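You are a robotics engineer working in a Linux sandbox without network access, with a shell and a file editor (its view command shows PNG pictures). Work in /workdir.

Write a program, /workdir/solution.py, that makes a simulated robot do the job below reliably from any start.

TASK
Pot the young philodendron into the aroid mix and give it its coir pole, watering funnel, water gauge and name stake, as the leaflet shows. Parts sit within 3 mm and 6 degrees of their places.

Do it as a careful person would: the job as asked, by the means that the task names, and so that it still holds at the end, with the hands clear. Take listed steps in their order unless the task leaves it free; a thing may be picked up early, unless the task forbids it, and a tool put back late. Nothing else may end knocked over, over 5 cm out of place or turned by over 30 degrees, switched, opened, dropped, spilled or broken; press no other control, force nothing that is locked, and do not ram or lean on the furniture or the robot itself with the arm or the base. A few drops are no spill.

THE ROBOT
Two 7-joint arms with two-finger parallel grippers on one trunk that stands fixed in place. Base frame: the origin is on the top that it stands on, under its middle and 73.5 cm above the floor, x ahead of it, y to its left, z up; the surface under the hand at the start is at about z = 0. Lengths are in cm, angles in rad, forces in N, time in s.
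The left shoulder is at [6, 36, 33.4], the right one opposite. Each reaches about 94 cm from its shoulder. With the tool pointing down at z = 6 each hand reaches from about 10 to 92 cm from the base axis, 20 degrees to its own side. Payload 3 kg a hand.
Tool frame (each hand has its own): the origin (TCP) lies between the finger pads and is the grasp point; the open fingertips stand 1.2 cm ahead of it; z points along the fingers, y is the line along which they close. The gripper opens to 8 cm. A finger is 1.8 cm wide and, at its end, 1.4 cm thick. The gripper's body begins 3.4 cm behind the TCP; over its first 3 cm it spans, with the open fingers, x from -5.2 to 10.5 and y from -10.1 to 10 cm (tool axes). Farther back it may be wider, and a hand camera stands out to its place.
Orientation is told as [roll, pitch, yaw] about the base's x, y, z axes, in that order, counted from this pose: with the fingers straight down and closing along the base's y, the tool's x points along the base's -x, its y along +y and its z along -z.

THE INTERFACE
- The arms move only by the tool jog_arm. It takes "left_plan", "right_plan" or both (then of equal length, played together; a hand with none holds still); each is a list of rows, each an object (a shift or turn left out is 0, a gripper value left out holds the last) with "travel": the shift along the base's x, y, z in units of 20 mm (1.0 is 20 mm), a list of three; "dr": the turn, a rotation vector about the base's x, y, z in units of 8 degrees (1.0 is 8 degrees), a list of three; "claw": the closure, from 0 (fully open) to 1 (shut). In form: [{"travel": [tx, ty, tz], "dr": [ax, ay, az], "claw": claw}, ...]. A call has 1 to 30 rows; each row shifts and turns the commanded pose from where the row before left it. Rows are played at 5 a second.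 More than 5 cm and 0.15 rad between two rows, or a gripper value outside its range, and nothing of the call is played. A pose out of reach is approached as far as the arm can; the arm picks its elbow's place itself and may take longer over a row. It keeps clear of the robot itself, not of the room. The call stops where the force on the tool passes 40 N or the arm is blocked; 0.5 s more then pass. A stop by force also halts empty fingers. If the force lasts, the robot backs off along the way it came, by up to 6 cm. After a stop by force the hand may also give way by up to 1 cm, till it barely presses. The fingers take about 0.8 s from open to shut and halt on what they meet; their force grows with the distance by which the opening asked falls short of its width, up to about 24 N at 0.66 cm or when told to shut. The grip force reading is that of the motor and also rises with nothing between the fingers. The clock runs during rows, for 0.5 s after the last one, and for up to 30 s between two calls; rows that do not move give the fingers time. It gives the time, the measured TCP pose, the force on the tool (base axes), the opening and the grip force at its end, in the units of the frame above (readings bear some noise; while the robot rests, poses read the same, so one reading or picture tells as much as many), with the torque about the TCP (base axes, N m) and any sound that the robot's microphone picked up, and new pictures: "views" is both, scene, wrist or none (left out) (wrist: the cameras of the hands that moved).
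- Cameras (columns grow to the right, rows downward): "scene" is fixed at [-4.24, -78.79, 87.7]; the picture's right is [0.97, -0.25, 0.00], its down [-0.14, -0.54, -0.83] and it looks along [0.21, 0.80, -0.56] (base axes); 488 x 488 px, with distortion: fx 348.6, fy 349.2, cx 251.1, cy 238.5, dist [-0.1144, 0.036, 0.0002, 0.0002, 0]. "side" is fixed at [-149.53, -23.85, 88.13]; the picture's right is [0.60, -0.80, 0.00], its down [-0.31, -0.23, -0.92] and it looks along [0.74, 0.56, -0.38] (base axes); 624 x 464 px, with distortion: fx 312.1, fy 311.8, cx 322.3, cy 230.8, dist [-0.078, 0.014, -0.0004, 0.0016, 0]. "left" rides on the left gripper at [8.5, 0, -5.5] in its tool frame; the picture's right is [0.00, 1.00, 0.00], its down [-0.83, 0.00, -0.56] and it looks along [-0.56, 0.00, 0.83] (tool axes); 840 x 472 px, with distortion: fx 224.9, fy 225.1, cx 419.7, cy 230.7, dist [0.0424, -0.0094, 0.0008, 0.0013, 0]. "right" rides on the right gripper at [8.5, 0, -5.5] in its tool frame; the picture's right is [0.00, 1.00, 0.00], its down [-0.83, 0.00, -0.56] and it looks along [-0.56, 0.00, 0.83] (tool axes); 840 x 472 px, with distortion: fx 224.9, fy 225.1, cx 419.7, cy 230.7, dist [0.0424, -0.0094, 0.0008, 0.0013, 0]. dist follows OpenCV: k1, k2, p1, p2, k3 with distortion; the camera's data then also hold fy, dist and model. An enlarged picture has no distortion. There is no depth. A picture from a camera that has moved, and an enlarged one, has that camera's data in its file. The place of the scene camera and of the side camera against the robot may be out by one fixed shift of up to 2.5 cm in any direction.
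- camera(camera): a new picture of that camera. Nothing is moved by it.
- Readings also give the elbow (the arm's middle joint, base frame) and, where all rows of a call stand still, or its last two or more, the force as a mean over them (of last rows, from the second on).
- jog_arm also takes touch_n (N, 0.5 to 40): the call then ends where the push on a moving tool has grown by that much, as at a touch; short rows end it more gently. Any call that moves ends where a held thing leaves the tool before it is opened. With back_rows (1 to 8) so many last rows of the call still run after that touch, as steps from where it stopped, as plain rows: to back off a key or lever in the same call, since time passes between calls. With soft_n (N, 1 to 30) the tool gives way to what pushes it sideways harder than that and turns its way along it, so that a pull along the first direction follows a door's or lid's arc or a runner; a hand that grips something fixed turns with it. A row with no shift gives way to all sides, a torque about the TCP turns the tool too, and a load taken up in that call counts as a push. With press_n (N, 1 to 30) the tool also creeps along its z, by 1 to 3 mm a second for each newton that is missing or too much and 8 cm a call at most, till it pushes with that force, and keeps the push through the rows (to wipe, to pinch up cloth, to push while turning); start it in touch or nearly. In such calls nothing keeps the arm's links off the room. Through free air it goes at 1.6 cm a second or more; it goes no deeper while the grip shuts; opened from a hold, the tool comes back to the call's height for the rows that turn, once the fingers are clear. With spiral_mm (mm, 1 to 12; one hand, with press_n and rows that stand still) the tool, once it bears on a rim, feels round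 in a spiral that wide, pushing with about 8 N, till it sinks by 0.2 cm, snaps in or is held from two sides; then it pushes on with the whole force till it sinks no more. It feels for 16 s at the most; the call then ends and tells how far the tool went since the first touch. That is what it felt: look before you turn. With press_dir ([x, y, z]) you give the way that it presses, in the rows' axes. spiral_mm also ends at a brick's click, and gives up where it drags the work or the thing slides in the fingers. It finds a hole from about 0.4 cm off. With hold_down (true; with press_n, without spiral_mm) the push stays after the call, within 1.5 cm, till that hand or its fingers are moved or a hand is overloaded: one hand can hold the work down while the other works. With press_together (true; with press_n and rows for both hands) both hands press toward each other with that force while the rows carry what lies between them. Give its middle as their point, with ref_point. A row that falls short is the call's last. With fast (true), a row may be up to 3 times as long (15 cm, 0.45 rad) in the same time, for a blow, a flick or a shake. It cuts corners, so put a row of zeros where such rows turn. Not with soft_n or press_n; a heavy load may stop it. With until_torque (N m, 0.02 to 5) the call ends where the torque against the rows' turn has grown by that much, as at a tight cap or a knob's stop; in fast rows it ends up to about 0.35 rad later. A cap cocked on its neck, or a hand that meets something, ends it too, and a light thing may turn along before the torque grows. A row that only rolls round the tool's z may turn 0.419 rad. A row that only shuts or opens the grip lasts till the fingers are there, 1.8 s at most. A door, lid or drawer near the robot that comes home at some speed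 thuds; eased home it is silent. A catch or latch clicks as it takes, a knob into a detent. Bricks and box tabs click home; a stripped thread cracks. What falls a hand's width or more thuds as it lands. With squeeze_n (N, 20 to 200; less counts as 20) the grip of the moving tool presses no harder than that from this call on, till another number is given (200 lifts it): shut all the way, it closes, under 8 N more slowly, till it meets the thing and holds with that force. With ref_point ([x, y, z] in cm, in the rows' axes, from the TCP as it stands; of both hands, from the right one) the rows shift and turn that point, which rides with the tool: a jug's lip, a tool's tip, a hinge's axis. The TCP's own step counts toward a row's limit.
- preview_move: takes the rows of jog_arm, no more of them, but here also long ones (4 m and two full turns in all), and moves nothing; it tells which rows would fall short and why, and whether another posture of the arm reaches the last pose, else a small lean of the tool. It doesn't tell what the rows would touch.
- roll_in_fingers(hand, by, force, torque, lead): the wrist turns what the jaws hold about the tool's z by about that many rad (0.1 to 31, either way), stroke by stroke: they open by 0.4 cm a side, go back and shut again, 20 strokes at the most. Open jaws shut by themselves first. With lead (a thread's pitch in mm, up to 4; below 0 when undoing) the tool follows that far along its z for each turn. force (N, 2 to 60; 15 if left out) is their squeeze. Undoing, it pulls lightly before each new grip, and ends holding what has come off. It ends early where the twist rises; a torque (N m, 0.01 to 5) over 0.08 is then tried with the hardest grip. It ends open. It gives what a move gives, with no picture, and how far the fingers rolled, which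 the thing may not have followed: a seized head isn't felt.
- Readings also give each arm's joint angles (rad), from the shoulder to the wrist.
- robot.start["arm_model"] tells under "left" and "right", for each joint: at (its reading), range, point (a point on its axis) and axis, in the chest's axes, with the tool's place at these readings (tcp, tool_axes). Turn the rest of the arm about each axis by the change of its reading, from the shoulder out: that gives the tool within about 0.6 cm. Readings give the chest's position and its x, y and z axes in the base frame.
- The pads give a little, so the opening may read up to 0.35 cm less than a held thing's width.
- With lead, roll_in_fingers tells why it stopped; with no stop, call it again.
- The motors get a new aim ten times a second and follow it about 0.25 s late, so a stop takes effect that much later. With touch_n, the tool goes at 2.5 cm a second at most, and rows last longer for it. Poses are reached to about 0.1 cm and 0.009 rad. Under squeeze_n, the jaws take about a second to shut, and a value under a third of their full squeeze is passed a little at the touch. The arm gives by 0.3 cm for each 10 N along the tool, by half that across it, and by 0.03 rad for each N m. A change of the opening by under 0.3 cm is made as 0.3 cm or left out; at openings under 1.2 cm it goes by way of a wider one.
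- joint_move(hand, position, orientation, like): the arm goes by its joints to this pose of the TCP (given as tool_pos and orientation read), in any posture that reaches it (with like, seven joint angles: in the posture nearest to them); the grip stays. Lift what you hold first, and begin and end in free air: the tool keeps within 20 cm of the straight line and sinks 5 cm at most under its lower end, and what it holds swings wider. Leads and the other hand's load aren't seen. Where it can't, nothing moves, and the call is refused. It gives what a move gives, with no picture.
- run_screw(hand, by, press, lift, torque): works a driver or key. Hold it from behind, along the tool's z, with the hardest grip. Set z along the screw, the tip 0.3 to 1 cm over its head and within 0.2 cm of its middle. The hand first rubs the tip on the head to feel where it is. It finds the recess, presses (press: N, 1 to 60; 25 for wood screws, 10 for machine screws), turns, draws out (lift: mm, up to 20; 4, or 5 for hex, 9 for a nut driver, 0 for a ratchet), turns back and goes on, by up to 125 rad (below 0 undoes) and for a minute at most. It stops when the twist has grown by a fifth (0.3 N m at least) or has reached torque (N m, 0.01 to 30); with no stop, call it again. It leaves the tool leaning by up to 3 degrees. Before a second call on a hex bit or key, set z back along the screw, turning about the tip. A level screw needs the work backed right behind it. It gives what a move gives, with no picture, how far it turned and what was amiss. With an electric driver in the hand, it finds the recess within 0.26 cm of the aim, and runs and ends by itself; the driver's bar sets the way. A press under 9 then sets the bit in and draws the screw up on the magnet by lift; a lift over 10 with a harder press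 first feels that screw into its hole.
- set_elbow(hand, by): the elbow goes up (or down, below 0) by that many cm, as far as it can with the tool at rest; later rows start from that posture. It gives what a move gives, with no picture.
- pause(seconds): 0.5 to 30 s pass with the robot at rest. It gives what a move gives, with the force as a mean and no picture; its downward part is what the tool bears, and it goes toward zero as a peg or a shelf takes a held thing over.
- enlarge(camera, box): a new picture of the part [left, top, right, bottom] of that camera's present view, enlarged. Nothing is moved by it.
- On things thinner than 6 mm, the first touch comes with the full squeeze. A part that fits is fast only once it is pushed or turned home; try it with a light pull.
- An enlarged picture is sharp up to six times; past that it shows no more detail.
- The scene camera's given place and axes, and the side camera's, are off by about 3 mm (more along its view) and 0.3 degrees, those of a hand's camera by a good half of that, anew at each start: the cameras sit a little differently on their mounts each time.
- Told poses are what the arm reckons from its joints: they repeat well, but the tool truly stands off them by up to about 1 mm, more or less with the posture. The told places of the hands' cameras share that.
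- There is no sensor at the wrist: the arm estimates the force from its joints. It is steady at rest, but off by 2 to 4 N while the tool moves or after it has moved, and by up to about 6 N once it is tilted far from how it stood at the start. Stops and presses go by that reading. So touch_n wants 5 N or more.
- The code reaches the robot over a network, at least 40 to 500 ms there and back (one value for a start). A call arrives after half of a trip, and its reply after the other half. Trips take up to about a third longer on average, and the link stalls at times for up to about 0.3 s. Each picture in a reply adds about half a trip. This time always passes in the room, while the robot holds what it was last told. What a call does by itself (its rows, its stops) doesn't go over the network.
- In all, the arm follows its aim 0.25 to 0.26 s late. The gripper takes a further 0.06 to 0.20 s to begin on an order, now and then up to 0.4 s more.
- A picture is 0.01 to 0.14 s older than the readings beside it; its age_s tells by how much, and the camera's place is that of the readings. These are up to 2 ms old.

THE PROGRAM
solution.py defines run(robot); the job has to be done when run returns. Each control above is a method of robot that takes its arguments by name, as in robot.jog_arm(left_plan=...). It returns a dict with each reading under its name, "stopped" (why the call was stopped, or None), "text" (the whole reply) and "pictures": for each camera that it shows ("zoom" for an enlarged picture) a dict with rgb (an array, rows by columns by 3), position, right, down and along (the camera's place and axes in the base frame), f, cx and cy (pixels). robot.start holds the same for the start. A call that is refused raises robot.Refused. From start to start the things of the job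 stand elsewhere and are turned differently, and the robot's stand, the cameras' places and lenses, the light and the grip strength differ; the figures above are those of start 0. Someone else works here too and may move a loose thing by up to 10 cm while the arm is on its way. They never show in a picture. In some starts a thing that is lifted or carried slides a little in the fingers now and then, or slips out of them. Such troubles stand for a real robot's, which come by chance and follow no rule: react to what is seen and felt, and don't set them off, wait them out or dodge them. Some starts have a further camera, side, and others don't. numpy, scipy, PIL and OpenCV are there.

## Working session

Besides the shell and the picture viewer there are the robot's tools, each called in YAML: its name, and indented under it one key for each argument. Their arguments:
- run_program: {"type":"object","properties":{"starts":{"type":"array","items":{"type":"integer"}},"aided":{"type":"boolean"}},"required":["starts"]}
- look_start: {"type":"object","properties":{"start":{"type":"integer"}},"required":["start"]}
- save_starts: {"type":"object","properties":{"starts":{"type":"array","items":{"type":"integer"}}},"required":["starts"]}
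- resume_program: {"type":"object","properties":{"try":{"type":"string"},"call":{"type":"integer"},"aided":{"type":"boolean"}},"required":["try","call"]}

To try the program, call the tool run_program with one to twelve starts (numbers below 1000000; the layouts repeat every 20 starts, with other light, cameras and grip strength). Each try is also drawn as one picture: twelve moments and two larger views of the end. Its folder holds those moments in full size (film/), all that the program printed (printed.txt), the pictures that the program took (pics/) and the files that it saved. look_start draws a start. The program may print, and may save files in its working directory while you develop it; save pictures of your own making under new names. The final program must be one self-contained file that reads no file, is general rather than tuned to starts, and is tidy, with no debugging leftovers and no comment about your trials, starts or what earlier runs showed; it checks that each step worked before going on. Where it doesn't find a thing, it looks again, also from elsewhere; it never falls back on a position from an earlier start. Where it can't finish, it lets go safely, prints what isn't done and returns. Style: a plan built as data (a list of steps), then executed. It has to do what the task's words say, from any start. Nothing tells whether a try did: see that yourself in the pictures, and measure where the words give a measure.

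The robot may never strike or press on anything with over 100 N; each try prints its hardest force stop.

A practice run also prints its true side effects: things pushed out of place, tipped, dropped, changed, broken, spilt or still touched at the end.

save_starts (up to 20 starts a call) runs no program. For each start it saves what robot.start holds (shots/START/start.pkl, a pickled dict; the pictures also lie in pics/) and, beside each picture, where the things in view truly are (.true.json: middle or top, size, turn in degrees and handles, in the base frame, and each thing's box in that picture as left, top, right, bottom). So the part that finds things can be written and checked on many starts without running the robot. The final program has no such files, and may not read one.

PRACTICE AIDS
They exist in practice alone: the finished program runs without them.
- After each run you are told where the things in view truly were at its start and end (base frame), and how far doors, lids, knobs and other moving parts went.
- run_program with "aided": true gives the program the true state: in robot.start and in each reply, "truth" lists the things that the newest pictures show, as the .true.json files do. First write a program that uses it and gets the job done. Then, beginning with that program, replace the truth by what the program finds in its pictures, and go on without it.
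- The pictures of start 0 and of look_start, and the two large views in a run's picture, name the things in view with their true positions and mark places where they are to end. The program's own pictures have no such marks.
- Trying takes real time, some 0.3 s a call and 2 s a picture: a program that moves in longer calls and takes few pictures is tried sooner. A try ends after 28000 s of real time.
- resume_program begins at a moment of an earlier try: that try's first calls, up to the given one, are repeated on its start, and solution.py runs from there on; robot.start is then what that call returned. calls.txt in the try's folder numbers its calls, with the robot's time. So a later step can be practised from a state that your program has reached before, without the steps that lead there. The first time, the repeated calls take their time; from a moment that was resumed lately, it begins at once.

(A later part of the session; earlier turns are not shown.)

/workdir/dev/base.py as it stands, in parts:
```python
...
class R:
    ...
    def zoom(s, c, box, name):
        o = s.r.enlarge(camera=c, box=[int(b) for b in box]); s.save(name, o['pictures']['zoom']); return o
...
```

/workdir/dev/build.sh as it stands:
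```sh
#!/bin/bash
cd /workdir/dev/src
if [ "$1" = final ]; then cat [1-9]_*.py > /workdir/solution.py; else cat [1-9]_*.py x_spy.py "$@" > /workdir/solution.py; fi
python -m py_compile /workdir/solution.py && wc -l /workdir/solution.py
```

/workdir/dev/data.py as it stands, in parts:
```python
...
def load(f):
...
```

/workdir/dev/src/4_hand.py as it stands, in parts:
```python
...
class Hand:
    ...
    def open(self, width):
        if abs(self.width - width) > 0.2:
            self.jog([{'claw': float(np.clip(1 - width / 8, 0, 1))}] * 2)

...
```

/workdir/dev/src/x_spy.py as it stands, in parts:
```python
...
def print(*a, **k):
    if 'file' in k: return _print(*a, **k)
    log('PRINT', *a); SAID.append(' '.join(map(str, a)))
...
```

```bash
cd /workdir && cat dev/src/5_bench.py
```

```text
# ---------------------------------------------------------------- keeping clear

Grasp = namedtuple('Grasp', 'cost grip hold pick place')

# A move: the thing, the hand that takes it, the grasp, and the seat that it is put on.
Move = namedtuple('Move', 'thing hand grasp seat')

HOVER = 6.0
TURNS = np.radians((0, 45, -45, 90, -90, 135, -135, 180))


def way_out(stances, thing, seat):
    """Where a hand goes when it has put a thing on a seat: back along the fingers, but level from under leaves."""
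    if thing.shape.is_soft and thing.fallen and tilt(seat.at) < 45 * DEG:
        return stances + (backed(stances, 1.6 * HOVER) - stances) * (1, 1, 0, 0, 0, 0)
    return backed(stances, HOVER)


def holds(thing, grip, floor):
    """A grip's tool poses in the thing's axes, by pitch and heading, and the cost of each.

    They are raised as far as the fingertips need to stay off the floor.
    """
    liked, least, most = grip.pitches
    pitches = np.arange(least, most + 1, 5)
    poses = np.array([[pose(*grip.point, 0, pitch * DEG, yaw * DEG) @ FINGERS_DOWN @ pose(z=-grip.ahead)
                       for yaw in grip.headings] for pitch in pitches])
    lowest = floor + np.clip(0.15 * (thing.middle[2] - floor), 0.05, 0.15)
    for row in poses:
        steepest = min(thing.at @ row, key=lambda tool: tool[2, 2])
        tips = moved(steepest, np.array([(-0.9, 0, 1.2), (0.9, 0, 1.2)]))
        row[:] = row @ pose(*steepest[2, :3] * max(0, lowest - tips[:, 2].min()))
    cost = np.zeros(poses.shape[:2]) + np.abs(pitches - liked)[:, None] / 8
    points = moved(inverse(poses), thing.shape.skin[::1 if thing.fallen else 2])
    for opening, back in [(grip.width + 0.3, 0)] + [(grip.opening, back) for back in (0, 1.5, 3, 4.5)]:
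        for low, high in hand_boxes(opening):
            cost[((points + (0, 0, back) > low) & (points + (0, 0, back) < high)).all(-1).any(-1)] = np.inf
    return poses, cost


class Bench:
    """What stands where, and which ways are free."""

    NEAREST_EASEL = 18.3

    def __init__(self):
        self.board = self.leaflet = None
        self.fitted = {}
        self.loose = []

    @property
    def planter(self):
        return self.fitted['planter']

    @property
    def level(self):
        return self.board.at[2, 3]

    def on_board(self, points, margin=0.0):
        return (np.abs((points - self.board.at[:3, 3]) @ self.board.at[:3, :2]) < BOARD.points[-1, :2] - margin).all(-1)

    def floor(self, points):
        return self.level - BOARD_THICKNESS * ~self.on_board(points)

    def top(self):
        """Points all over the board or, till that is found, over the top in front of the robot."""
        at = self.board.at if self.board else pose(33, yaw=90 * DEG)
        return moved(at, lattice(BOARD.points[0], BOARD.points[-1], 2.0))

    def things(self):
        return [*self.fitted.values(), *self.loose]

    def shift(self, thing, at):
        """Gives a thing a new pose; what is seated on it goes along."""
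        change, thing.at = at @ inverse(thing.at), at
        for other in self.things():
            if other.seat and other.seat.base is thing:
                self.shift(other, change @ other.at)

    def remove(self, thing):
        self.loose = [other for other in self.loose if other is not thing]
        self.fitted = {name: other for name, other in self.fitted.items() if other is not thing}

    def without(self, thing):
        bench = copy.copy(self)
        bench.remove(thing)
        return bench

    def on_top(self, at):
        """A pose on the board or the table, as a seat."""
        return Seat(self.board, inverse(self.board.at) @ at, 0.0)

    def stops(self, thing, ways):
        """Seats in the open where a thing can be put down, turned in one of some ways, to be taken anew."""
        grid = np.mgrid[-36:37:3, -7:9:3, :1].reshape(3, -1).T
        spots = moved(self.board.at, grid)
        others = np.concatenate([other.columns() for other in self.things() if other is not thing])
        room = (np.linalg.norm(spots[:, None, :2] - others[:, :2], axis=2) - others[:, 3]).min(1)
        merit = np.minimum(room, 11) - 0.12 * np.linalg.norm(spots - thing.middle, axis=1) - 3 * (grid[:, 1] > 2)
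        places = []
        for _ in range(5):
            places.append(spots[merit.argmax()])
            merit[np.linalg.norm(spots - places[-1], axis=1) < 9] = -np.inf
        return [self.on_top(grounded(thing.shape, pose(*(place - Thing(thing.shape, at).middle)) @ at, self.floor))
                for at in ways for place in places]

    def stands(self, thing):
        """Stops that leave a thing standing or, if it is upside down, at least on its side.

        A thing may be let go at a lean from which it rocks to there by itself.
        """
        shape = thing.shape
        if tilt(thing.at) > 150 * DEG:
            return self.stops(thing, [pose(pitch=112 * DEG, yaw=turn) for turn in TURNS])
        if shape is STAKE:
            return [Seat(holder, IN_HOLDER @ pose(yaw=turn), HOLDER_DEPTH) for holder in self.loose
                    for turn in (0, math.pi) if holder.shape is HOLDER and thing.fallen]
        if thing.fallen and not shape.rocks:
            return []
        return self.stops(thing, [pose(yaw=turn) @ tipped(shape, thing.at, lean * DEG)
                                  for lean in sorted({0, shape.rocks * thing.fallen})
                                  for turn in (TURNS if lean or not shape.is_round else [0])])

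    def beds(self, thing):
        """Stops that leave a lying thing as it lies, but turned."""
        return self.stops(thing, [pose(yaw=turn) @ thing.at for turn in TURNS if tilt(thing.at) < 150 * DEG])

    def easel_gaps(self, points):
        """How far points are from the leaflet's easel; till its ends have been seen, it runs all along the board."""
        at = self.leaflet.at if self.leaflet else self.board.at @ pose(y=self.NEAREST_EASEL, z=-BOARD_THICKNESS)
        along, behind, up = np.moveaxis(moved(inverse(at), points), -1, 0)
        slope = up * math.cos(LEAFLET_SLOPE) - behind * math.sin(LEAFLET_SLOPE)
        beside = np.abs(along) - LEAFLET.points[-1, 0] if self.leaflet else -np.inf
        return np.maximum(np.maximum(slope, up - LEAFLET.points[-1, 2]), beside) - 0.5

    def clearance(self, centres, radii, skip=None, ample=3.0):
        """For each row of balls, the least gap to the things and the easel, or else what counts as ample."""
        if not self.board:
            return (centres[..., 2] - radii).min(1) - LEAFLET.points[-1, 2]
        gaps = np.minimum(self.easel_gaps(centres) - radii, ample)
        x, y, z = np.moveaxis(centres, -1, 0)
        for thing in self.things():
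            if thing is not skip:
                columns = thing.columns()
                middle = columns.mean(0)
                extent = (np.linalg.norm(columns[:, :2] - middle[:2], axis=1) + columns[:, 3]).max() + radii + ample
                near = (x - middle[0]) ** 2 + (y - middle[1]) ** 2 < extent ** 2
                near &= z < columns[:, 2].max() + radii + ample
                offsets = (centres[near][:, None] - columns[:, :3]).astype(np.float32)
                out = np.maximum(np.hypot(offsets[..., 0], offsets[..., 1]) - columns[:, 3].astype(np.float32), 0)
                reach = np.hypot(out, np.maximum(offsets[..., 2], 0)).min(1)
                gaps[near] = np.minimum(gaps[near], reach - radii[near.nonzero()[1]])
        return gaps.min(1)

    def strain(self, hand, stances, opening, skip=None):
        """How tight each stance is: 0 with room all round, infinite where it can't be taken."""
        centres, radii, room = hand.balls(stances, opening)
        gap = self.clearance(centres, radii, skip)
        low = (centres[..., 2] - radii - self.floor(centres)).min(1)
        tight = (3 - gap) ** 2 + 20 * np.maximum(0, 0.9 - gap) ** 2 + 100 * np.maximum(0, 0.25 - room) ** 2
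        return np.where((gap > 0.1) & (low > 0.03) & (room > 0.03), tight, np.inf)

    def judge(self, hand, tools, cost, opening, skip):
        """The stance for each tool pose, by the better way round for the wrist, and its strain.

        The hand has to be able to come to the stance along its fingers, and to rise from it.
        """
        poses = tools.reshape(-1, 4, 4)
        slant = np.abs(poses[:, 2, 1])
        worthwhile = (-poses[:, 2, 2] > math.cos(76 * DEG)) & (slant < 0.5) & np.isfinite(cost.ravel())
        poses = np.where(worthwhile[:, None, None], poses, FINGERS_DOWN)
        stances = hand.arm.stances(poses)
        strains = np.full(len(poses), np.inf)
        for lean in (0, 35 * DEG, -35 * DEG):
            other = hand.arm.stances(poses, lean)
            rows = np.flatnonzero(worthwhile & ((np.abs(other[:, 5] - stances[:, 5]) > 1) | (lean == 0)))
            if len(rows):
                strain = self.strain(hand, other[rows], opening, skip)
                for back, up in ((HOVER, 0), (HOVER / 2, 0), (HOVER / 2, 6)):
                    live = np.flatnonzero(np.isfinite(strain))
                    way = raised(backed(other[rows[live]], back), up)
                    strain[live[np.isinf(self.strain(hand, way, opening, skip))]] = np.inf
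                better = rows[strain < strains[rows]]
                stances[better], strains[rows] = other[better], np.minimum(strain, strains[rows])
        return stances.reshape(*cost.shape, 6), (strains + 12 * slant).reshape(cost.shape)

    def picks(self, hand, thing):
        """For each grip: its tool poses in the thing's axes, and the stance and cost of taking the thing so."""
        picks = []
        for rank, grip in enumerate(thing.shape.rescues if thing.fallen else thing.shape.grips):
            poses, cost = holds(thing, grip, self.floor(thing.middle))
            stances, strain = self.judge(hand, thing.at @ poses, cost, grip.opening, thing)
            picks.append((grip, poses, stances, cost + strain + 6 * rank))
        return picks

    def grasp(self, hand, thing, picks, seat):
        """The best of the picks that also lets the hand put the thing on a seat, or None."""
        options = []
        for grip, poses, takes, at_take in picks:
            usable = np.isfinite(at_take).any(1, keepdims=True) if thing.shape.is_round else np.isfinite(at_take)
            if not usable.any():
                continue
            usable = np.where(usable, np.zeros(at_take.shape), np.inf)
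            places, at_place = self.judge(hand, seat.at @ poses, usable, grip.release, thing)
            live = np.isfinite(at_place)
            if thing.fallen and live.any():
                at_place[live] += self.strain(hand, way_out(places[live], thing, seat), grip.release, thing) / 3
            swing = np.abs(takes[:, :, None, 5] - places[:, None, :, 5])
            total = at_take[:, :, None] + (at_place + 0.1 * np.abs(places[..., 5]))[:, None] + 0.3 * swing
            if not thing.shape.is_round:
                total += np.where(np.eye(len(grip.headings)), 0, np.inf)
            for p, i, j in np.argwhere(np.isfinite(total)):
                options.append(Grasp(total[p, i, j], grip, poses[p, i], takes[p, i], places[p, j]))
        return min(options, key=lambda option: option.cost, default=None)

    def moves(self, hands, things, seats):
        """For each seat that one of some things can be taken to, the best move there."""
        def is_across(hand, thing):
            return hand.outward * (thing.middle - self.planter.middle)[1] < 0

        picks = functools.cache(self.picks)
        for seat in seats:
            options = [(0.1 * apart(thing.at, seat.at) + 8 * is_across(hand, thing), thing, hand)
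                       for thing in things for hand in hands]
            best, least = None, np.inf
            for bother, thing, hand in sorted(options, key=lambda option: option[0]):
                grasp = bother + 2 < least and self.grasp(hand, thing, picks(hand, thing), seat)
                if grasp and bother + grasp.cost < least:
                    best, least = Move(thing, hand, grasp, seat), bother + grasp.cost
            if best:
                yield best

    def next_move(self, hands, things, seat):
        """The best move towards a seat: straight there, or to a stop from which the thing gets further; or None."""
        def leads_on(move):
            shape, at = move.thing.shape, move.seat.at
            rest = min([0] + [angle * DEG for _, angle in shape.falls], key=lambda angle: abs(angle - tilt(at)))
            bench, thing = self.without(move.thing), Thing(shape, grounded(shape, tipped(shape, at, rest), self.floor))
            return any(bench.moves(hands, [thing], bench.stands(thing) * thing.fallen + [seat]))

        def to_stops(seats, things):
            return (move for thing in things for move in self.moves(hands, [thing], seats(thing)))

        fallen = [thing for thing in things if thing.fallen]
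        return next(itertools.chain(
            self.moves(hands, [thing for thing in things if not thing.fallen], [seat]),
            filter(leads_on, to_stops(self.stands, things)),
            self.moves(hands, [thing for thing in fallen if not thing.shape.is_soft], [seat]),
            to_stops(self.stands, fallen),
            filter(leads_on, to_stops(self.beds, fallen)),
        ), None)

    def slides(self, hands, thing):
        """Bearings, with a first and a last point for the fingertips, that push a thing to where it can be taken."""
        def ease(shift):
            there = Thing(thing.shape, pose(*shift) @ thing.at)
            return max(0, 12 - min(cost.min() for hand in hands for *_, cost in rest.picks(hand, there)) / 6)

        rest, columns = self.without(thing), thing.columns()
        balls, radii = np.c_[columns[:, :2], columns[:, 2] - columns[:, 3]], columns[:, 3]
        middle = np.average(balls, 0, radii ** 3)
        floor = self.floor(middle)
        across = np.cross(thing.at[:3, 2], (0, 0, 1))
        body = middle + np.outer(np.arange(-9, 10, 3), across) + (0, 0, 3)
        skin = moved(thing.at, thing.shape.skin) - middle
        lengths, options = np.arange(21), []
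        for bearing in heading(thing.at) + np.radians(ANY_HEADING):
            way = np.array([math.cos(bearing), math.sin(bearing), 0])
            shifts = lengths[:, None] * way
            ends = middle + shifts
            room = rest.clearance(balls + shifts[:, None], radii, ample=9)
            free = (room > min(room[0], 0.5) - 0.4) & (self.floor(ends + 3 * way) == floor) & self.on_board(ends, -9)
            room += 2 * rest.clearance(body + shifts[:, None], np.full(len(body), 2.0), ample=4)
            outside = np.abs(moved(inverse(self.board.at), ends)[:, :2] + (0, 2)) - (36, 4)
            room -= np.linalg.norm(np.maximum(0, outside), axis=1)
            gain = np.where(np.minimum.accumulate(free) & (lengths > 2), room - room[0] - 0.1 * lengths, -np.inf)
            length = gain.argmax()
            merit = length and gain[length] + ease(shifts[length])
            if merit > 0.5:
                merit *= 1 - 0.6 * thing.shape.is_round * abs(way @ across)
                front = (skin @ way)[np.linalg.norm(np.cross(skin, way), axis=1) < 1.5].min(initial=0)
                options += [(merit, (bearing, middle + way * start, ends[length] + way * (front - 1)))
                            for start in (((balls - middle) @ way - radii).min() - 2.4, front - 1.8)]
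        return [option for _, option in by_score(options)]

    def shove(self, hands, thing):
        """The hand, with its first and last stance, whose shut fingertips best push a thing into the open, or None."""
        for bearing, start, end in self.slides(hands, thing):
            line = np.linspace(start, end, 4)
            line[:, 2] = max(self.floor(line + aside).max() for aside in lattice((-2, -2, 0), (2, 2, 0), 9)) + 0.15
            lifts = (0, 0.6 * (start[2] - self.floor(thing.middle)))
            pitches, turns = np.radians(range(-60, 61, 15)), np.radians(range(0, 360, 30))
            ways = np.array(list(itertools.product(lifts, pitches, turns)))
            tips = np.array([pose(*line[0] + (0, 0, lift + 0.9 * abs(math.sin(pitch))), 0, pitch, bearing + turn)
                             for lift, pitch, turn in ways])
            awkward = 2 * ways[:, 0] + np.abs(ways[:, 1]) + 3 * np.abs(np.sin(2 * ways[:, 2]))
            best, least = None, np.inf
            for hand in hands:
                stances, cost = self.judge(hand, tips @ FINGERS_DOWN @ pose(z=-1.2), awkward, 0, None)
                for step in line[1:] - line[0]:
                    live = np.isfinite(cost)
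                    cost[live] += self.strain(hand, stances[live] + (*step, 0, 0, 0), 0, thing) / 3
                i = (cost + awkward).argmin()
                if cost[i] + awkward[i] < least:
                    best, least = (hand, stances[i], stances[i] + (*end - start, 0, 0, 0)), cost[i] + awkward[i]
            if best:
                return best
        return None

    def routes(self, hand, goal):
        """Lists of stances that lead to a free height, across and on to a goal; those with room in the joints first."""
        start = hand.stance
        between = (start + goal) / 2
        out = np.r_[between[:2] - hand.arm.points[0, :2], 0, 0, 0, 0]
        out /= np.linalg.norm(out)
        upright = between * (1, 1, 1, 0, 0, 1)
        vias = between, upright, between + 8 * out, upright + 8 * out, upright + 16 * out, upright - 8 * out
        tight = []
        for via, height in itertools.product(vias, sorted((start[2], goal[2]), reverse=True)):
            across = np.r_[np.linspace(start, via, 13), np.linspace(via, goal, 13)[1:]]
            across[:, 2] = height
            across[:, 2] += self.headroom(hand, across)
            route = [across[0], *[across[12]] * (via is not between), across[-1], goal]
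            room = hand.balls(across, hand.width)[2].min()
            if room > 0.04:
                yield route
            else:
                tight.append((room, route))
        yield from (route for _, route in by_score(tight))

    def headroom(self, hand, stances):
        """How much higher a row of stances has to be to pass over everything, with the hand's load."""
        centres, radii, _ = hand.balls(stances, hand.width)
        if hand.load:
            carried = moved(tool_poses(stances) @ hand.load.at, hand.load.shape.points[::3])
            centres, radii = np.concatenate([centres, carried], 1), np.r_[radii, np.full(carried.shape[1], 0.7)]
        last, wanted = len(stances) - 1, None
        for extra in np.arange(0, 40, 1.5):
            gaps = self.clearance(centres + (0, 0, extra), radii)
            if self.board:
                gaps = np.minimum(gaps, (centres[..., 2] + extra - radii).min(1) - self.level)
            if wanted is None:
                wanted = np.interp(range(last + 1), (0, 3, last - 3, last), (gaps[0], 2.5, 2.5, gaps[-1])).clip(1, 2.5)
            if (gaps > wanted - 0.01).all():
                break
        return extra
```

```bash
cd /workdir && dev/build.sh
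```

```text
1873 /workdir/solution.py
```

run_program:
  starts: [427]
  aided: true

```text
start 427: the program ran to its end; ended at 627 s after 370 calls; force stops 0; side effects: none; picture: runs/049_start427/film.png
truly, at the start (base frame, cm): young philodendron middle [37.1, 22.9, 8.5], turned 104.0 degrees; coir pole section middle [28.0, -10.0, 5.4], turned 110.0 degrees; coir pole section middle [28.4, -25.4, 5.4], turned 127.0 degrees; coir pole section middle [36.6, -12.0, 5.4], turned 152.0 degrees; watering funnel middle [36.7, -30.1, 3.3], turned 97.0 degrees; water gauge middle [27.2, 36.3, 4.8], turned -56.0 degrees; bamboo name stake middle [38.1, 33.5, 4.9], turned -90.0 degrees; leaflet middle [60.7, 3.0, 13.3], turned -93.0 degrees; glazed planter middle [29.9, 3.5, 6.4], turned -90.0 degrees
truly, at the end (base frame, cm): young philodendron middle [25.0, 3.8, 14.1], turned -91.0 degrees; coir pole section middle [33.4, 3.4, 21.4], turned 110.0 degrees; coir pole section middle [33.3, 3.4, 28.4], turned 127.0 degrees; coir pole section middle [33.4, 3.4, 14.4], turned 122.0 degrees; watering funnel middle [33.3, 3.4, 33.3], turned 103.0 degrees; water gauge middle [31.5, -1.4, 10.6], turned -56.0 degrees; bamboo name stake middle [31.2, 8.2, 10.1], turned -91.0 degrees
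1 troubles; All parts are in their places. calls 370 t 626.9 cpu 37
```

```bash
cd /workdir && cp dev/final_v44.py solution.py && R=$(ls runs | tail -1) && echo $R && grep -n -i "force\|blocked\|PRINT\|GRASP\|>>" runs/$R/log.txt | cut -c1-220
```

```text
049_start427
86:[19 p3] GRASP 0s left philodendron tilt 0 at [37.13 22.82  8.45] grip 0 [37. 23. 15.] [-0. 10. 26.] -> planter0 [25.  3. 20.] [  -0.   10. -168.]
97:[27 p4] PRINT philodendron: it is no longer where it was
124:[35 p5] GRASP 0s right philodendron tilt 0 at [27.95 22.04  8.45] grip 0 [28. 23. 15.] [-0. 10. 26.] -> planter0 [25.  3. 20.] [ -0.  10. 192.]
176:[80 p13] jog r 26 [25.37  3.31 20.19] [   0.9   10.8 -162.4] w 1.15 F [-0.3, -0.7, -0.2] stopped in row 23 (right hand): the force on the tool changed by as much as
212:[94 p15] GRASP 1s left gauge tilt 0 at [27.25 36.26  4.64] grip 0 [27. 36.  7.] [ 0. 40. 15.] -> planter0 [32. -1. 13.] [-0. 40. 15.]
243:[126 p21] jog l 25 [31.6  -1.32 12.99] [-0.4 40.3 15.3] w 1.54 F [-1.2, -0.2, 0.5] stopped in row 23 (left hand): the force on the tool changed by as much as 
268:[137 p23] GRASP 0s left stake tilt 0 at [37.97 33.49  4.84] grip 0 [38. 34.  7.] [ 0. 55. 90.] -> planter0 [31.  9. 13.] [-0. 55. 90.]
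308:[169 p29] jog l 26 [31.26  8.7  12.56] [ 0.6 54.6 90.3] w 0.42 F [-0.2, -0.1, 0.7] stopped in row 24 (left hand): the force on the tool changed by as much as 
334:[183 p31] GRASP 3s right pole tilt 0 at [ 36.54 -12.09   5.32] grip 0 [ 37. -12.   7.] [  0.  20. -30.] -> planter0 [33.  4. 16.] [  0.  20. -60.]
365:[215 p37] jog r 21 [33.38  3.56 17.55] [ -0.1  19.9 -60.4] w 4.17 F [0.3, 0.3, 0.5] stopped in row 8 (right hand): the force on the tool changed by as much as 
367:[217 p37] jog r 16 [33.37  3.5  15.78] [ -0.1  19.9 -60.4] w 4.17 F [-1.7, -0.1, 1.5] stopped in row 13 (right hand): the force on the tool changed by as much as
388:[228 p39] GRASP 2s right pole tilt 0 at [ 27.97 -10.09   5.32] grip 0 [ 28. -10.   7.] [  0.  35. -75.] -> pole0 [33.  3. 23.] [  0.  35. -75.]
419:[260 p45] jog r 21 [33.33  3.5  22.78] [  0.   34.8 -75.3] w 4.13 F [-1.7, -0.4, 1.6] stopped in row 19 (right hand): the force on the tool changed by as much as
437:[271 p47] GRASP 1s right pole tilt 0 at [ 28.34 -25.47   5.32] grip 0 [ 28. -25.   7.] [ 0. 30. 15.] -> pole0 [33.  4. 30.] [-0. 30. 15.]
468:[303 p53] jog r 21 [33.28  3.44 29.72] [-0.2 30.  14.3] w 4.13 F [-0.4, 0.4, 0.1] stopped in row 19 (right hand): the force on the tool changed by as much as
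485:[314 p55] GRASP 1s right funnel tilt 0 at [ 36.63 -30.14   3.28] grip 1 [ 37. -30.   6.] [ 0. 15. -0.] -> pole0 [33.  3. 36.] [-0. 15. -0.]
516:[346 p61] jog r 21 [33.46  3.47 35.89] [ 0.  14.7 -0.1] w 4.93 F [-0.9, -0.1, 1.2] stopped in row 19 (right hand): the force on the tool changed by as much as
561:[370 p64] PRINT All parts are in their places.
```

```bash
cd /workdir/runs/048_start427 && awk '$2<=300' calls.txt | awk '{printf "%s:%s:%s ", $1,$2,substr($4,1,4)}' | fold -w 220; echo; python - <<'E'
import json,glob
for f in sorted(glob.glob('pics/*zoom.json')):
    j=json.load(open(f)); print(f[5:8], [round(x) for x in j['position']], [round(x,1) for x in j['along']], end=' | ')
E
```

```text
1:0.3:prev 2:2.0:jog_ 3:5.9:jog_ 4:7.0:jog_ 5:7.4:prev 6:8.5:jog_ 7:11.2:jog_ 8:12.3:jog_ 9:13.8:jog_ 10:15.2:paus 11:15.6:enla 12:18.2:jog_ 13:19.6:paus 14:20.0:enla 15:22.7:prev 16:25.2:jog_ 17:26.9:jog_ 18:28.3:paus 1
9:28.7:enla 20:31.0:prev 21:34.1:jog_ 22:36.2:jog_ 23:37.9:jog_ 24:38.3:prev 25:38.8:prev 26:40.2:paus 27:40.5:enla 28:43.4:jog_ 29:44.8:paus 30:45.2:enla 31:48.0:jog_ 32:49.4:paus 33:49.8:enla 34:51.4:jog_ 35:54.5:jog_ 
36:56.6:jog_ 37:58.0:paus 38:58.4:enla 39:59.6:prev 40:62.5:jog_ 41:69.4:jog_ 42:70.9:jog_ 43:72.0:jog_ 44:73.4:paus 45:73.8:enla 46:75.6:paus 47:76.0:enla 48:78.6:jog_ 49:80.5:jog_ 50:81.9:paus 51:83.0:jog_ 52:85.0:jog_
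 53:89.5:jog_ 54:91.1:jog_ 55:92.2:jog_ 56:93.6:paus 57:94.7:jog_ 58:97.0:jog_ 59:102.0:jog_ 60:103.3:jog_ 61:104.4:jog_ 62:105.8:paus 63:107.1:jog_ 64:109.2:jog_ 65:113.6:jog_ 66:115.2:jog_ 67:116.3:jog_ 68:117.7:paus 6
9:119.1:paus 70:120.5:paus 71:122.1:jog_ 72:124.2:jog_ 73:128.8:jog_ 74:130.7:jog_ 75:133.2:jog_ 76:133.7:prev 77:134.8:jog_ 78:135.9:jog_ 79:137.0:jog_ 80:138.4:paus 81:138.8:enla 82:140.5:paus 83:140.9:enla 84:143.3:jo
g_ 85:145.7:jog_ 86:147.1:paus 87:148.2:jog_ 88:154.2:jog_ 89:155.8:jog_ 90:158.2:jog_ 91:159.6:paus 92:160.0:enla 93:161.2:prev 94:163.1:jog_ 95:164.2:jog_ 96:165.7:jog_ 97:166.1:prev 98:166.5:prev 99:167.9:paus 100:168
.3:enla 101:171.1:jog_ 102:172.5:paus 103:172.9:enla 104:175.7:jog_ 105:177.1:paus 106:177.5:enla 107:179.0:jog_ 108:181.8:jog_ 109:183.8:jog_ 110:185.2:paus 111:185.6:enla 112:186.8:prev 113:188.6:jog_ 114:190.5:jog_ 11
5:191.6:jog_ 116:192.9:paus 117:193.3:enla 118:195.1:paus 119:195.5:enla 120:197.4:jog_ 121:199.3:jog_ 122:200.7:paus 123:202.3:jog_ 124:208.0:jog_ 125:209.7:jog_ 126:212.2:jog_ 127:213.6:paus 128:213.9:enla 129:214.9:pr
ev 130:216.6:jog_ 131:223.5:jog_ 132:224.8:jog_ 133:225.9:jog_ 134:227.6:jog_ 135:229.0:paus 136:229.4:enla 137:232.2:prev 138:234.9:jog_ 139:237.4:jog_ 140:240.5:jog_ 141:240.9:prev 142:241.3:prev 143:242.7:paus 144:243
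.1:enla 145:245.8:jog_ 146:247.2:paus 147:247.6:enla 148:250.2:jog_ 149:251.6:paus 150:252.0:enla 151:253.4:jog_ 152:256.6:jog_ 153:258.6:jog_ 154:260.0:paus 155:260.4:enla 156:261.7:prev 157:264.6:jog_ 158:269.5:jog_ 15
9:271.8:jog_ 160:273.2:paus 161:273.6:enla 162:275.3:paus 163:275.7:enla 164:277.6:jog_ 165:279.5:jog_ 166:280.9:paus 167:282.1:jog_ 168:287.6:jog_ 169:289.1:jog_ 170:291.6:jog_ 171:293.0:paus 172:293.4:enla 173:294.2:pr
ev 174:296.5:jog_ 175:299.8:jog_ 
013 [42, 8, 45] [-0.0, 0.0, -1.0] | 017 [42, 8, 45] [-0.0, 0.0, -1.0] | 023 [43, 26, 40] [0.0, -0.0, -1.0] | 033 [31, 21, 27] [0.4, 0.2, -0.9] | 037 [31, 20, 24] [0.4, 0.2, -0.9] | 041 [30, 20, 21] [0.4, 0.2, -0.9] | 047 [30, 20, 25] [0.4, 0.2, -0.9] | 056 [32, 5, 33] [-0.4, -0.1, -0.9] | 059 [32, 5, 33] [-0.4, -0.1, -0.9] | 102 [32, 6, 33] [-0.4, -0.1, -0.9] | 104 [32, 6, 33] [-0.4, -0.1, -0.9] | 115 [31, 5, 34] [-0.3, -0.1, -0.9] | 124 [32, 4, 33] [-0.4, -0.0, -0.9] | 128 [32, 4, 30] [-0.4, -0.0, -0.9] | 131 [33, 4, 27] [-0.4, -0.0, -0.9] | 137 [33, 4, 31] [-0.4, -0.0, -0.9] | 144 [33, 6, 33] [-0.4, -0.1, -0.9] | 146 [33, 6, 33] [-0.4, -0.1, -0.9] | 157 [32, 5, 33] [-0.4, -0.1, -0.9] | 166 [43, 26, 40] [-0.0, 0.0, -1.0] | 175 [28, 37, 22] [-0.1, -0.0, -1.0] | 178 [26, 36, 19] [-0.1, -0.0, -1.0] | 182 [24, 35, 17] [-0.1, -0.0, -1.0] | 187 [24, 36, 20] [-0.1, -0.0, -1.0] | 194 [29, -2, 29] [-0.1, -0.0, -1.0] | 196 [29, -2, 29] [-0.1, -0.0, -1.0] | 206 [32, -1, 27] [-0.1, -0.0, -1.0] | 214 [43, 27, 40] [0.0, -0.0, -1.0] | 223 [38, 37, 21] [0.0, -0.3, -1.0] | 226 [38, 35, 19] [0.0, -0.3, -1.0] | 229 [38, 33, 17] [-0.0, -0.3, -1.0] | 235 [38, 33, 21] [0.0, -0.3, -1.0] | 241 [31, 7, 29] [0.0, -0.3, -1.0] | 244 [31, 7, 29] [0.0, -0.3, -1.0] | 253 [31, 12, 26] [0.0, -0.3, -1.0] | 264 [43, -19, 40] [-0.0, 0.0,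 -1.0] | 268 [43, -19, 40] [-0.0, 0.0, -1.0] | 276 [33, -10, 20] [0.2, -0.1, -1.0] | 280 [32, -9, 17] [0.2, -0.1, -1.0] | 283 [31, -9, 15] [0.2, -0.1, -1.0] | 288 [31, -9, 18] [0.2, -0.1, -1.0] | 299 [26, -29, 39] [-0.0, -0.0, -1.0] | 307 [32, -12, 20] [0.2, -0.1, -1.0] | 311 [31, -12, 18] [0.2, -0.1, -1.0] | 314 [30, -12, 15] [0.2, -0.1, -1.0] | 319 [30, -12, 18] [0.2, -0.1, -1.0] | 326 [27, 2, 29] [0.2, 0.1, -1.0] | 328 [27, 2, 29] [0.2, 0.1, -1.0] | 337 [29, 3, 29] [0.2, 0.1, -1.0] | 345 [26, -29, 39] [-0.0, 0.0, -1.0] | 353 [28, -10, 21] [-0.0, 0.0, -1.0] | 356 [27, -8, 18] [-0.0, 0.0, -1.0] | 360 [27, -6, 16] [-0.0, 0.0, -1.0] | 365 [27, -6, 20] [-0.0, 0.0, -1.0] | 371 [33, 4, 37] [-0.0, 0.0, -1.0] | 373 [33, 4, 37] [-0.0, 0.0, -1.0] | 383 [33, 4, 37] [-0.0, 0.0, -1.0] | 390 [26, -29, 39] [0.0, 0.0, -1.0] | 399 [27, -26, 21] [0.1, 0.0, -1.0] | 402 [25, -26, 18] [0.1, 0.0, -1.0] | 405 [24, -27, 16] [0.1, 0.0, -1.0] | 410 [24, -26, 19] [0.1, 0.0, -1.0] | 417 [32, 3, 44] [0.1, 0.0, -1.0] | 419 [32, 3, 44] [0.1, 0.0, -1.0] | 428 [32, 3, 44] [0.1, 0.0, -1.0] | 435 [26, -29, 39] [-0.0, 0.0, -1.0] | 444 [31, -30, 19] [0.3, -0.0, -0.9] | 447 [31, -30, 16] [0.3, -0.0, -0.9] | 450 [30, -30, 13] [0.3, 0.0, -0.9] | 455 [30, -30, 17] [0.3, -0.0, -0.9] | 462 [30, 3, 48] [0.3, -0.0, -0.9] | 464 [30, 3, 48] [0.3, -0.0, -0.9] | 473 [28, 4, 49] [0.3, -0.0, -0.9] | 480 [31, -16, 53] [0.0, 0.0, -1.0] | 
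```

```bash
cd /workdir/runs/048_start427 && python - <<'E'
import cv2, numpy as np
ims=[]
for n in ('041','047','056','059','102','104','115','131','157'):
    im=cv2.imread(f'pics/{n}_zoom.png'); im=cv2.resize(im,(560,int(560*im.shape[0]/im.shape[1])))
    c=np.zeros((420,560,3),np.uint8); c[:min(420,im.shape[0])]=im[:420]; cv2.putText(c,n,(5,25),0,0.8,(0,255,255),2); ims.append(c)
cv2.imwrite('/tmp/m427.png',np.vstack([np.hstack(ims[i:i+3]) for i in (0,3,6)]))
E
cd /workdir && cat > dev/probe.py <<'E'
def run(robot):
    print(robot.start['text'][:900])
    for t in robot.start.get('truth', []): print(t)
E
cp dev/probe.py solution.py
```

```text
(no output)
```

View /tmp/m427.png

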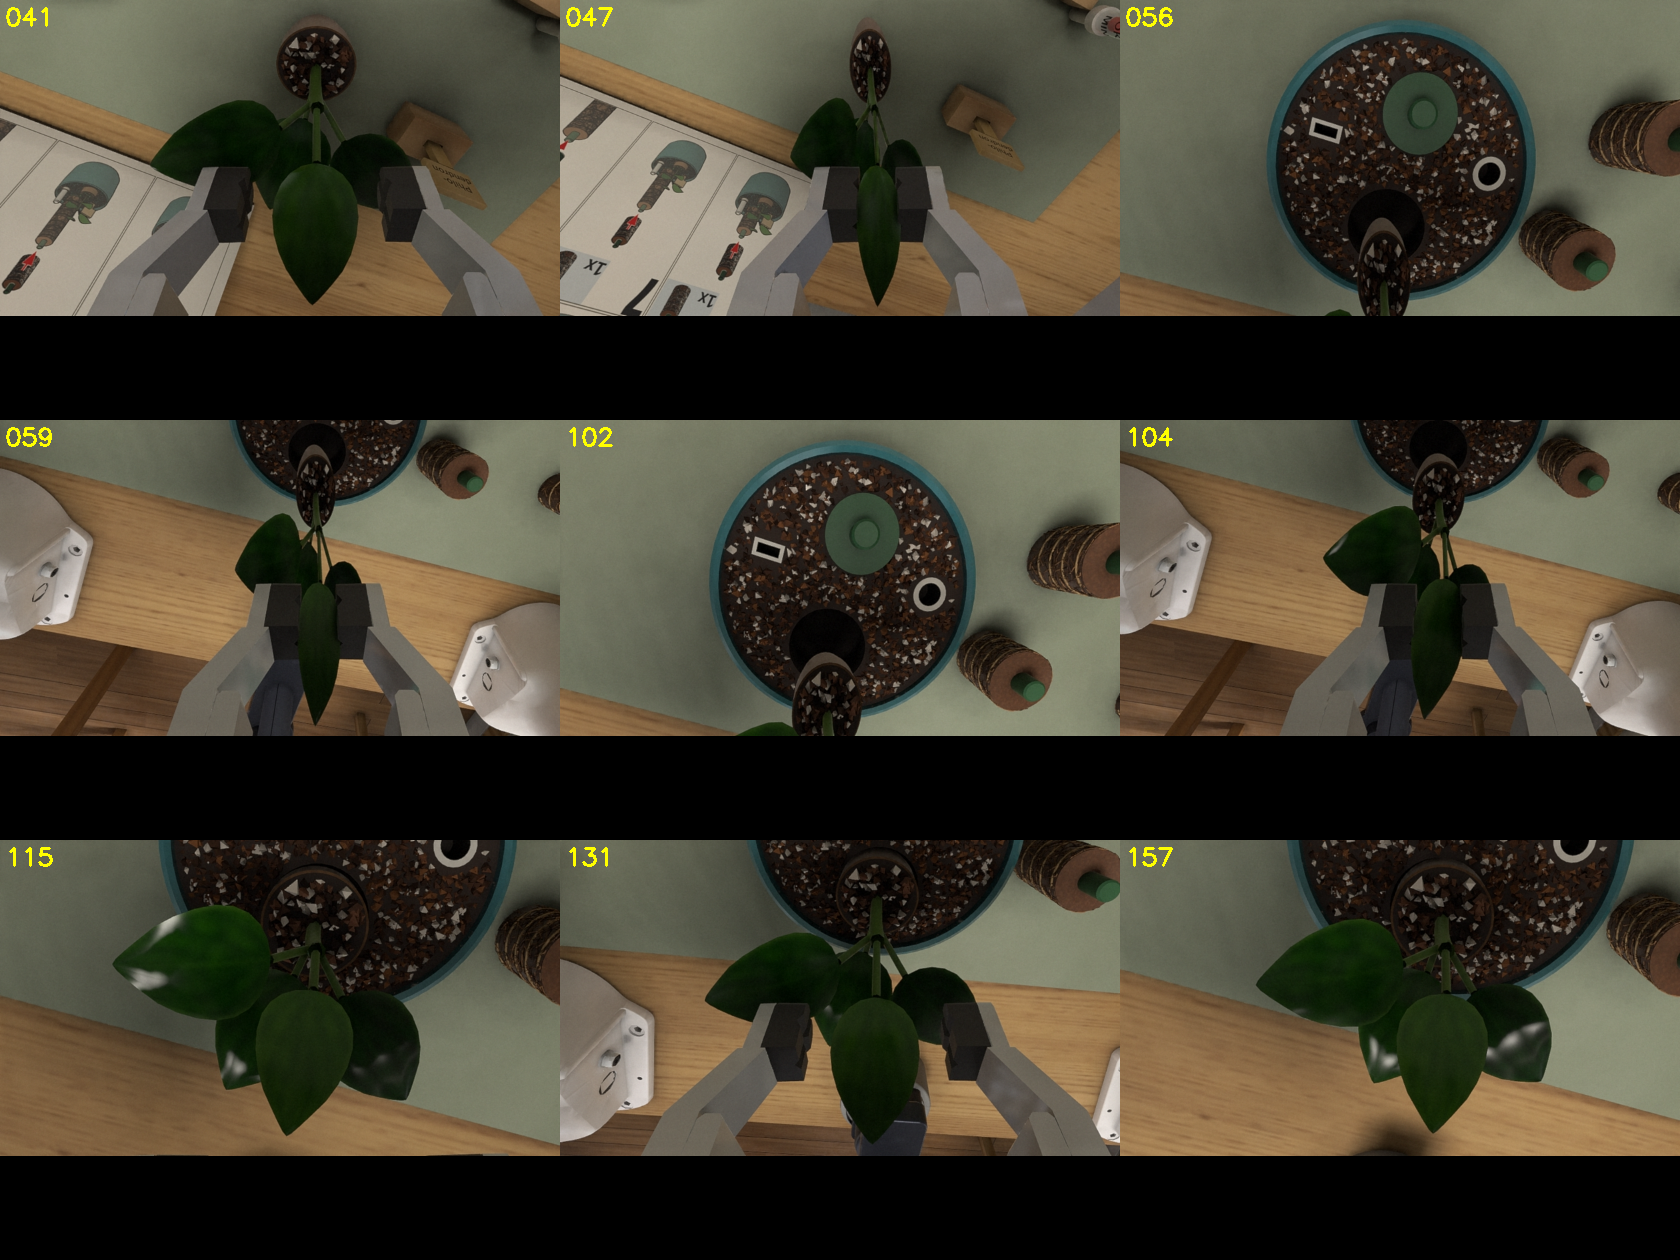

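resume_program:
  try: "048_start427"
  call: 53
  aided: true

```text
start 427: the program ran to its end; ended at 90 s after 0 calls; force stops 0; side effects: pole plant is still touched; picture: runs/050_start427/film.png
truly, at the start (base frame, cm): young philodendron middle [37.1, 22.9, 8.5], turned 104.0 degrees; coir pole section middle [28.0, -10.0, 5.4], turned 110.0 degrees; coir pole section middle [28.4, -25.4, 5.4], turned 127.0 degrees; coir pole section middle [36.6, -12.0, 5.4], turned 152.0 degrees; watering funnel middle [36.7, -30.1, 3.3], turned 97.0 degrees; water gauge middle [27.2, 36.3, 4.8], turned -56.0 degrees; bamboo name stake middle [38.1, 33.5, 4.9], turned -90.0 degrees; leaflet middle [60.7, 3.0, 13.3], turned -93.0 degrees; glazed planter middle [29.9, 3.5, 6.4], turned -90.0 degrees
truly, at the end (base frame, cm): young philodendron middle [24.7, 3.7, 17.1], turned -93.0 degrees; coir pole section middle [28.0, -10.0, 5.4], turned 110.0 degrees; coir pole section middle [28.4, -25.4, 5.4], turned 127.0 degrees; coir pole section middle [36.6, -12.0, 5.4], turned 152.0 degrees; watering funnel middle [36.7, -30.1, 3.3], turned 97.0 degrees; bamboo name stake middle [38.1, 33.5, 4.9], turned -90.0 degrees; glazed planter middle [29.9, 3.5, 6.4], turned -90.0 degrees; work board middle [31.2, 3.5, 1.8], turned -90.0 degrees; work board middle [16.3, 3.5, -13.0], turned -90.0 degrees; leaflet middle [60.7, 3.0, 13.3], turned -93.0 degrees
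time: 89.5
left_tool_pos: [25.34, 3.17, 23.11]
left_orientation: [0.017, 0.192, -2.84]
left_force: [1.9, -0.6, 3.6]
left_ft_torque: [0.05, 0.19, 0.26]
left_gripper_width: 1.15
left_grasp_force: 18.3
left_joint angles: [0.892, -0.38, 0.211, 2.77, -0.169, 0.702, -1.625]
left_elbow: [2.0, 38.2, 65.7]
right_tool_pos: [38.03, -55.95, 37.96]
right_orientation: [0.0, 0.0, 0.0]
right_force: [-0.3, -1.3, -0.4]
right_ft_torque: [0.08, -0.04, -0.02]
right_gripper_width: 8.01
right_grasp_force: 0.0
right_joint angles: [-0.124, -0.607, -0.37, 2.491, -0.222, 1.234, -0.36]
right_elbow: [-6.01, -37.49, 63.7]
left joints allow a turn about the tool's z of: [2.269, -4.538]
chest position: [-0.02, 0.01, 33.42]
chest axes: [[1.0, 0.0, 0.0], [0.0, 1.0, 0.0], [0.0, 0.0, 1.0]]
{'name': 'young philodendron', 'centre': [24.7, 3.7, 17.1], 'size': [10.1, 8.1, 15.2], 'yaw': -93.0, 'tilt': 3, 'foot_top_z': [9.3, 25.0]}
{'name': 'coir pole section', 'centre': [28.0, -10.0, 5.4], 'size': [4.2, 4.2, 9.0], 'yaw': 110.0, 'tilt': 0, 'foot_top_z': [0.9, 9.9]}
{'name': 'coir pole section', 'centre': [28.4, -25.4, 5.4], 'size': [4.2, 4.2, 9.0], 'yaw': 127.0, 'tilt': 0, 'foot_top_z': [0.9, 9.9]}
{'name': 'coir pole section', 'centre': [36.6, -12.0, 5.4], 'size': [4.2, 4.2, 9.0], 'yaw': 152.0, 'tilt': 0, 'foot_top_z': [0.9, 9.9]}
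{'name': 'watering funnel', 'centre': [36.7, -30.1, 3.3], 'size': [5.2, 5.2, 4.8], 'yaw': 97.0, 'tilt': 0, 'foot_top_z': [0.9, 5.7]}
{'name': 'water gauge', 'centre': [27.2, 36.3, 4.8], 'size': [2.0, 2.0, 7.8], 'yaw': -56.0, 'tilt': 0, 'foot_top_z': [0.9, 8.7]}
{'name': 'bamboo name stake', 'centre': [38.1, 33.5, 4.9], 'size': [3.6, 0.4, 7.1], 'yaw': -90.0, 'tilt': 2, 'foot_top_z': [1.3, 8.4]}
{'name': 'glazed planter', 'centre': [29.9, 3.5, 6.4], 'size': [15.0, 15.0, 11.0], 'yaw': -90.0, 'tilt': 0, 'foot_top_z': [0.9, 11.9]}
{'name': 'work board', 'centre': [31.2, 3.5, 1.8], 'size': [88.0, 32.5, 3.5], 'yaw': -90.0, 'tilt': 0, 'foot_top_z': [0.0, 3.5]}
{'name': 'work board', 'centre': [16.3, 3.5, -13.0], 'size': [88.0, 32.5, 0.9], 'yaw': -90.0, 'tilt': 0, 'foot_top_z': [-13.5, -12.6]}
{'name': 'leaflet', 'centre': [60.7, 3.0, 13.3], 'size': [42.0, 19.3, 26.5], 'yaw': -93.0, 'tilt': 0, 'foot_top_z': [0.0, 26.5]}
```

```bash
cd /workdir && cp dev/final_v44.py solution.py
```

```text
(no output)
```

```bash
cd /workdir && cat > dev/probe.py <<'E'
def run(robot):
    print(robot.start['stopped'])
    print([(k, v) for k, v in robot.start.items() if k.endswith(('tool_pos', '_force', 'width'))])
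    for t in robot.start.get('truth', []):
        if 'philo' in t['name']: print(t)
E
cp dev/probe.py solution.py
```

```text
(no output)
```

resume_program:
  try: "048_start427"
  call: 75
  aided: true

```text
start 427: the program ran to its end; ended at 133 s after 0 calls; force stops 2, the hardest at 40 N; side effects: pole plant is still touched; picture: runs/051_start427/film.png
truly, at the start (base frame, cm): young philodendron middle [37.1, 22.9, 8.5], turned 104.0 degrees; coir pole section middle [28.0, -10.0, 5.4], turned 110.0 degrees; coir pole section middle [28.4, -25.4, 5.4], turned 127.0 degrees; coir pole section middle [36.6, -12.0, 5.4], turned 152.0 degrees; watering funnel middle [36.7, -30.1, 3.3], turned 97.0 degrees; water gauge middle [27.2, 36.3, 4.8], turned -56.0 degrees; bamboo name stake middle [38.1, 33.5, 4.9], turned -90.0 degrees; leaflet middle [60.7, 3.0, 13.3], turned -93.0 degrees; glazed planter middle [29.9, 3.5, 6.4], turned -90.0 degrees
truly, at the end (base frame, cm): young philodendron middle [24.5, 4.5, 20.4], turned -102.0 degrees; coir pole section middle [28.0, -10.0, 5.4], turned 110.0 degrees; coir pole section middle [28.4, -25.4, 5.4], turned 127.0 degrees; coir pole section middle [36.6, -12.0, 5.4], turned 152.0 degrees; watering funnel middle [36.7, -30.1, 3.3], turned 97.0 degrees; water gauge middle [27.2, 36.3, 4.8], turned -56.0 degrees; bamboo name stake middle [38.1, 33.5, 4.9], turned -90.0 degrees; glazed planter middle [29.9, 3.5, 6.4], turned -90.0 degrees; work board middle [31.2, 3.5, 1.8], turned -90.0 degrees; leaflet middle [60.7, 3.0, 13.3], turned -93.0 degrees; work board middle [16.3, 3.5, -13.0], turned -90.0 degrees
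None
[('left_tool_pos', [25.42, 3.26, 26.46]), ('left_force', [0.2, 0.1, -1.0]), ('left_gripper_width', 1.5), ('left_grasp_force', 22.3), ('right_tool_pos', [38.03, -55.95, 37.96]), ('right_force', [-0.3, -1.3, -0.6]), ('right_gripper_width', 8.01), ('right_grasp_force', 0.0)]
{'name': 'young philodendron', 'centre': [24.5, 4.5, 20.4], 'size': [10.1, 8.1, 15.2], 'yaw': -102.0, 'tilt': 9, 'foot_top_z': [11.9, 28.9]}
```

resume_program:
  try: "048_start427"
  call: 293
  aided: true

```text
start 427: the program ran to its end; ended at 496 s after 0 calls; force stops 0; side effects: none; picture: runs/052_start427/film.png
truly, at the start (base frame, cm): young philodendron middle [37.1, 22.9, 8.5], turned 104.0 degrees; coir pole section middle [28.0, -10.0, 5.4], turned 110.0 degrees; coir pole section middle [28.4, -25.4, 5.4], turned 127.0 degrees; coir pole section middle [36.6, -12.0, 5.4], turned 152.0 degrees; watering funnel middle [36.7, -30.1, 3.3], turned 97.0 degrees; water gauge middle [27.2, 36.3, 4.8], turned -56.0 degrees; bamboo name stake middle [38.1, 33.5, 4.9], turned -90.0 degrees; leaflet middle [60.7, 3.0, 13.3], turned -93.0 degrees; glazed planter middle [29.9, 3.5, 6.4], turned -90.0 degrees
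truly, at the end (base frame, cm): young philodendron middle [25.1, 3.8, 14.1], turned -91.0 degrees; coir pole section middle [28.0, -10.0, 5.4], turned 110.0 degrees; coir pole section middle [28.4, -25.4, 5.4], turned 127.0 degrees; coir pole section middle [43.8, -6.8, 3.0], turned -70.0 degrees; watering funnel middle [36.7, -30.1, 3.3], turned 97.0 degrees; water gauge middle [28.5, 24.3, 4.8], turned -17.0 degrees; bamboo name stake middle [38.1, 33.5, 4.9], turned -90.0 degrees; glazed planter middle [29.9, 3.5, 6.4], turned -90.0 degrees; work board middle [31.2, 3.5, 1.8], turned -90.0 degrees; leaflet middle [60.7, 3.0, 13.3], turned -93.0 degrees; work board middle [16.3, 3.5, -13.0], turned -90.0 degrees
None
[('left_tool_pos', [35.41, 77.63, 37.07]), ('left_force', [0.3, 0.0, -0.4]), ('left_gripper_width', 1.61), ('left_grasp_force', 0.1), ('right_tool_pos', [36.15, 3.87, 26.0]), ('right_force', [0.2, 0.8, -0.2]), ('right_gripper_width', 5.6), ('right_grasp_force', 0.0)]
{'name': 'young philodendron', 'centre': [25.1, 3.8, 14.1], 'size': [10.1, 8.1, 15.2], 'yaw': -91.0, 'tilt': 0, 'foot_top_z': [6.5, 21.7]}
```

```bash
cd /workdir && cp dev/final_v44.py solution.py
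```

```text
(no output)
```

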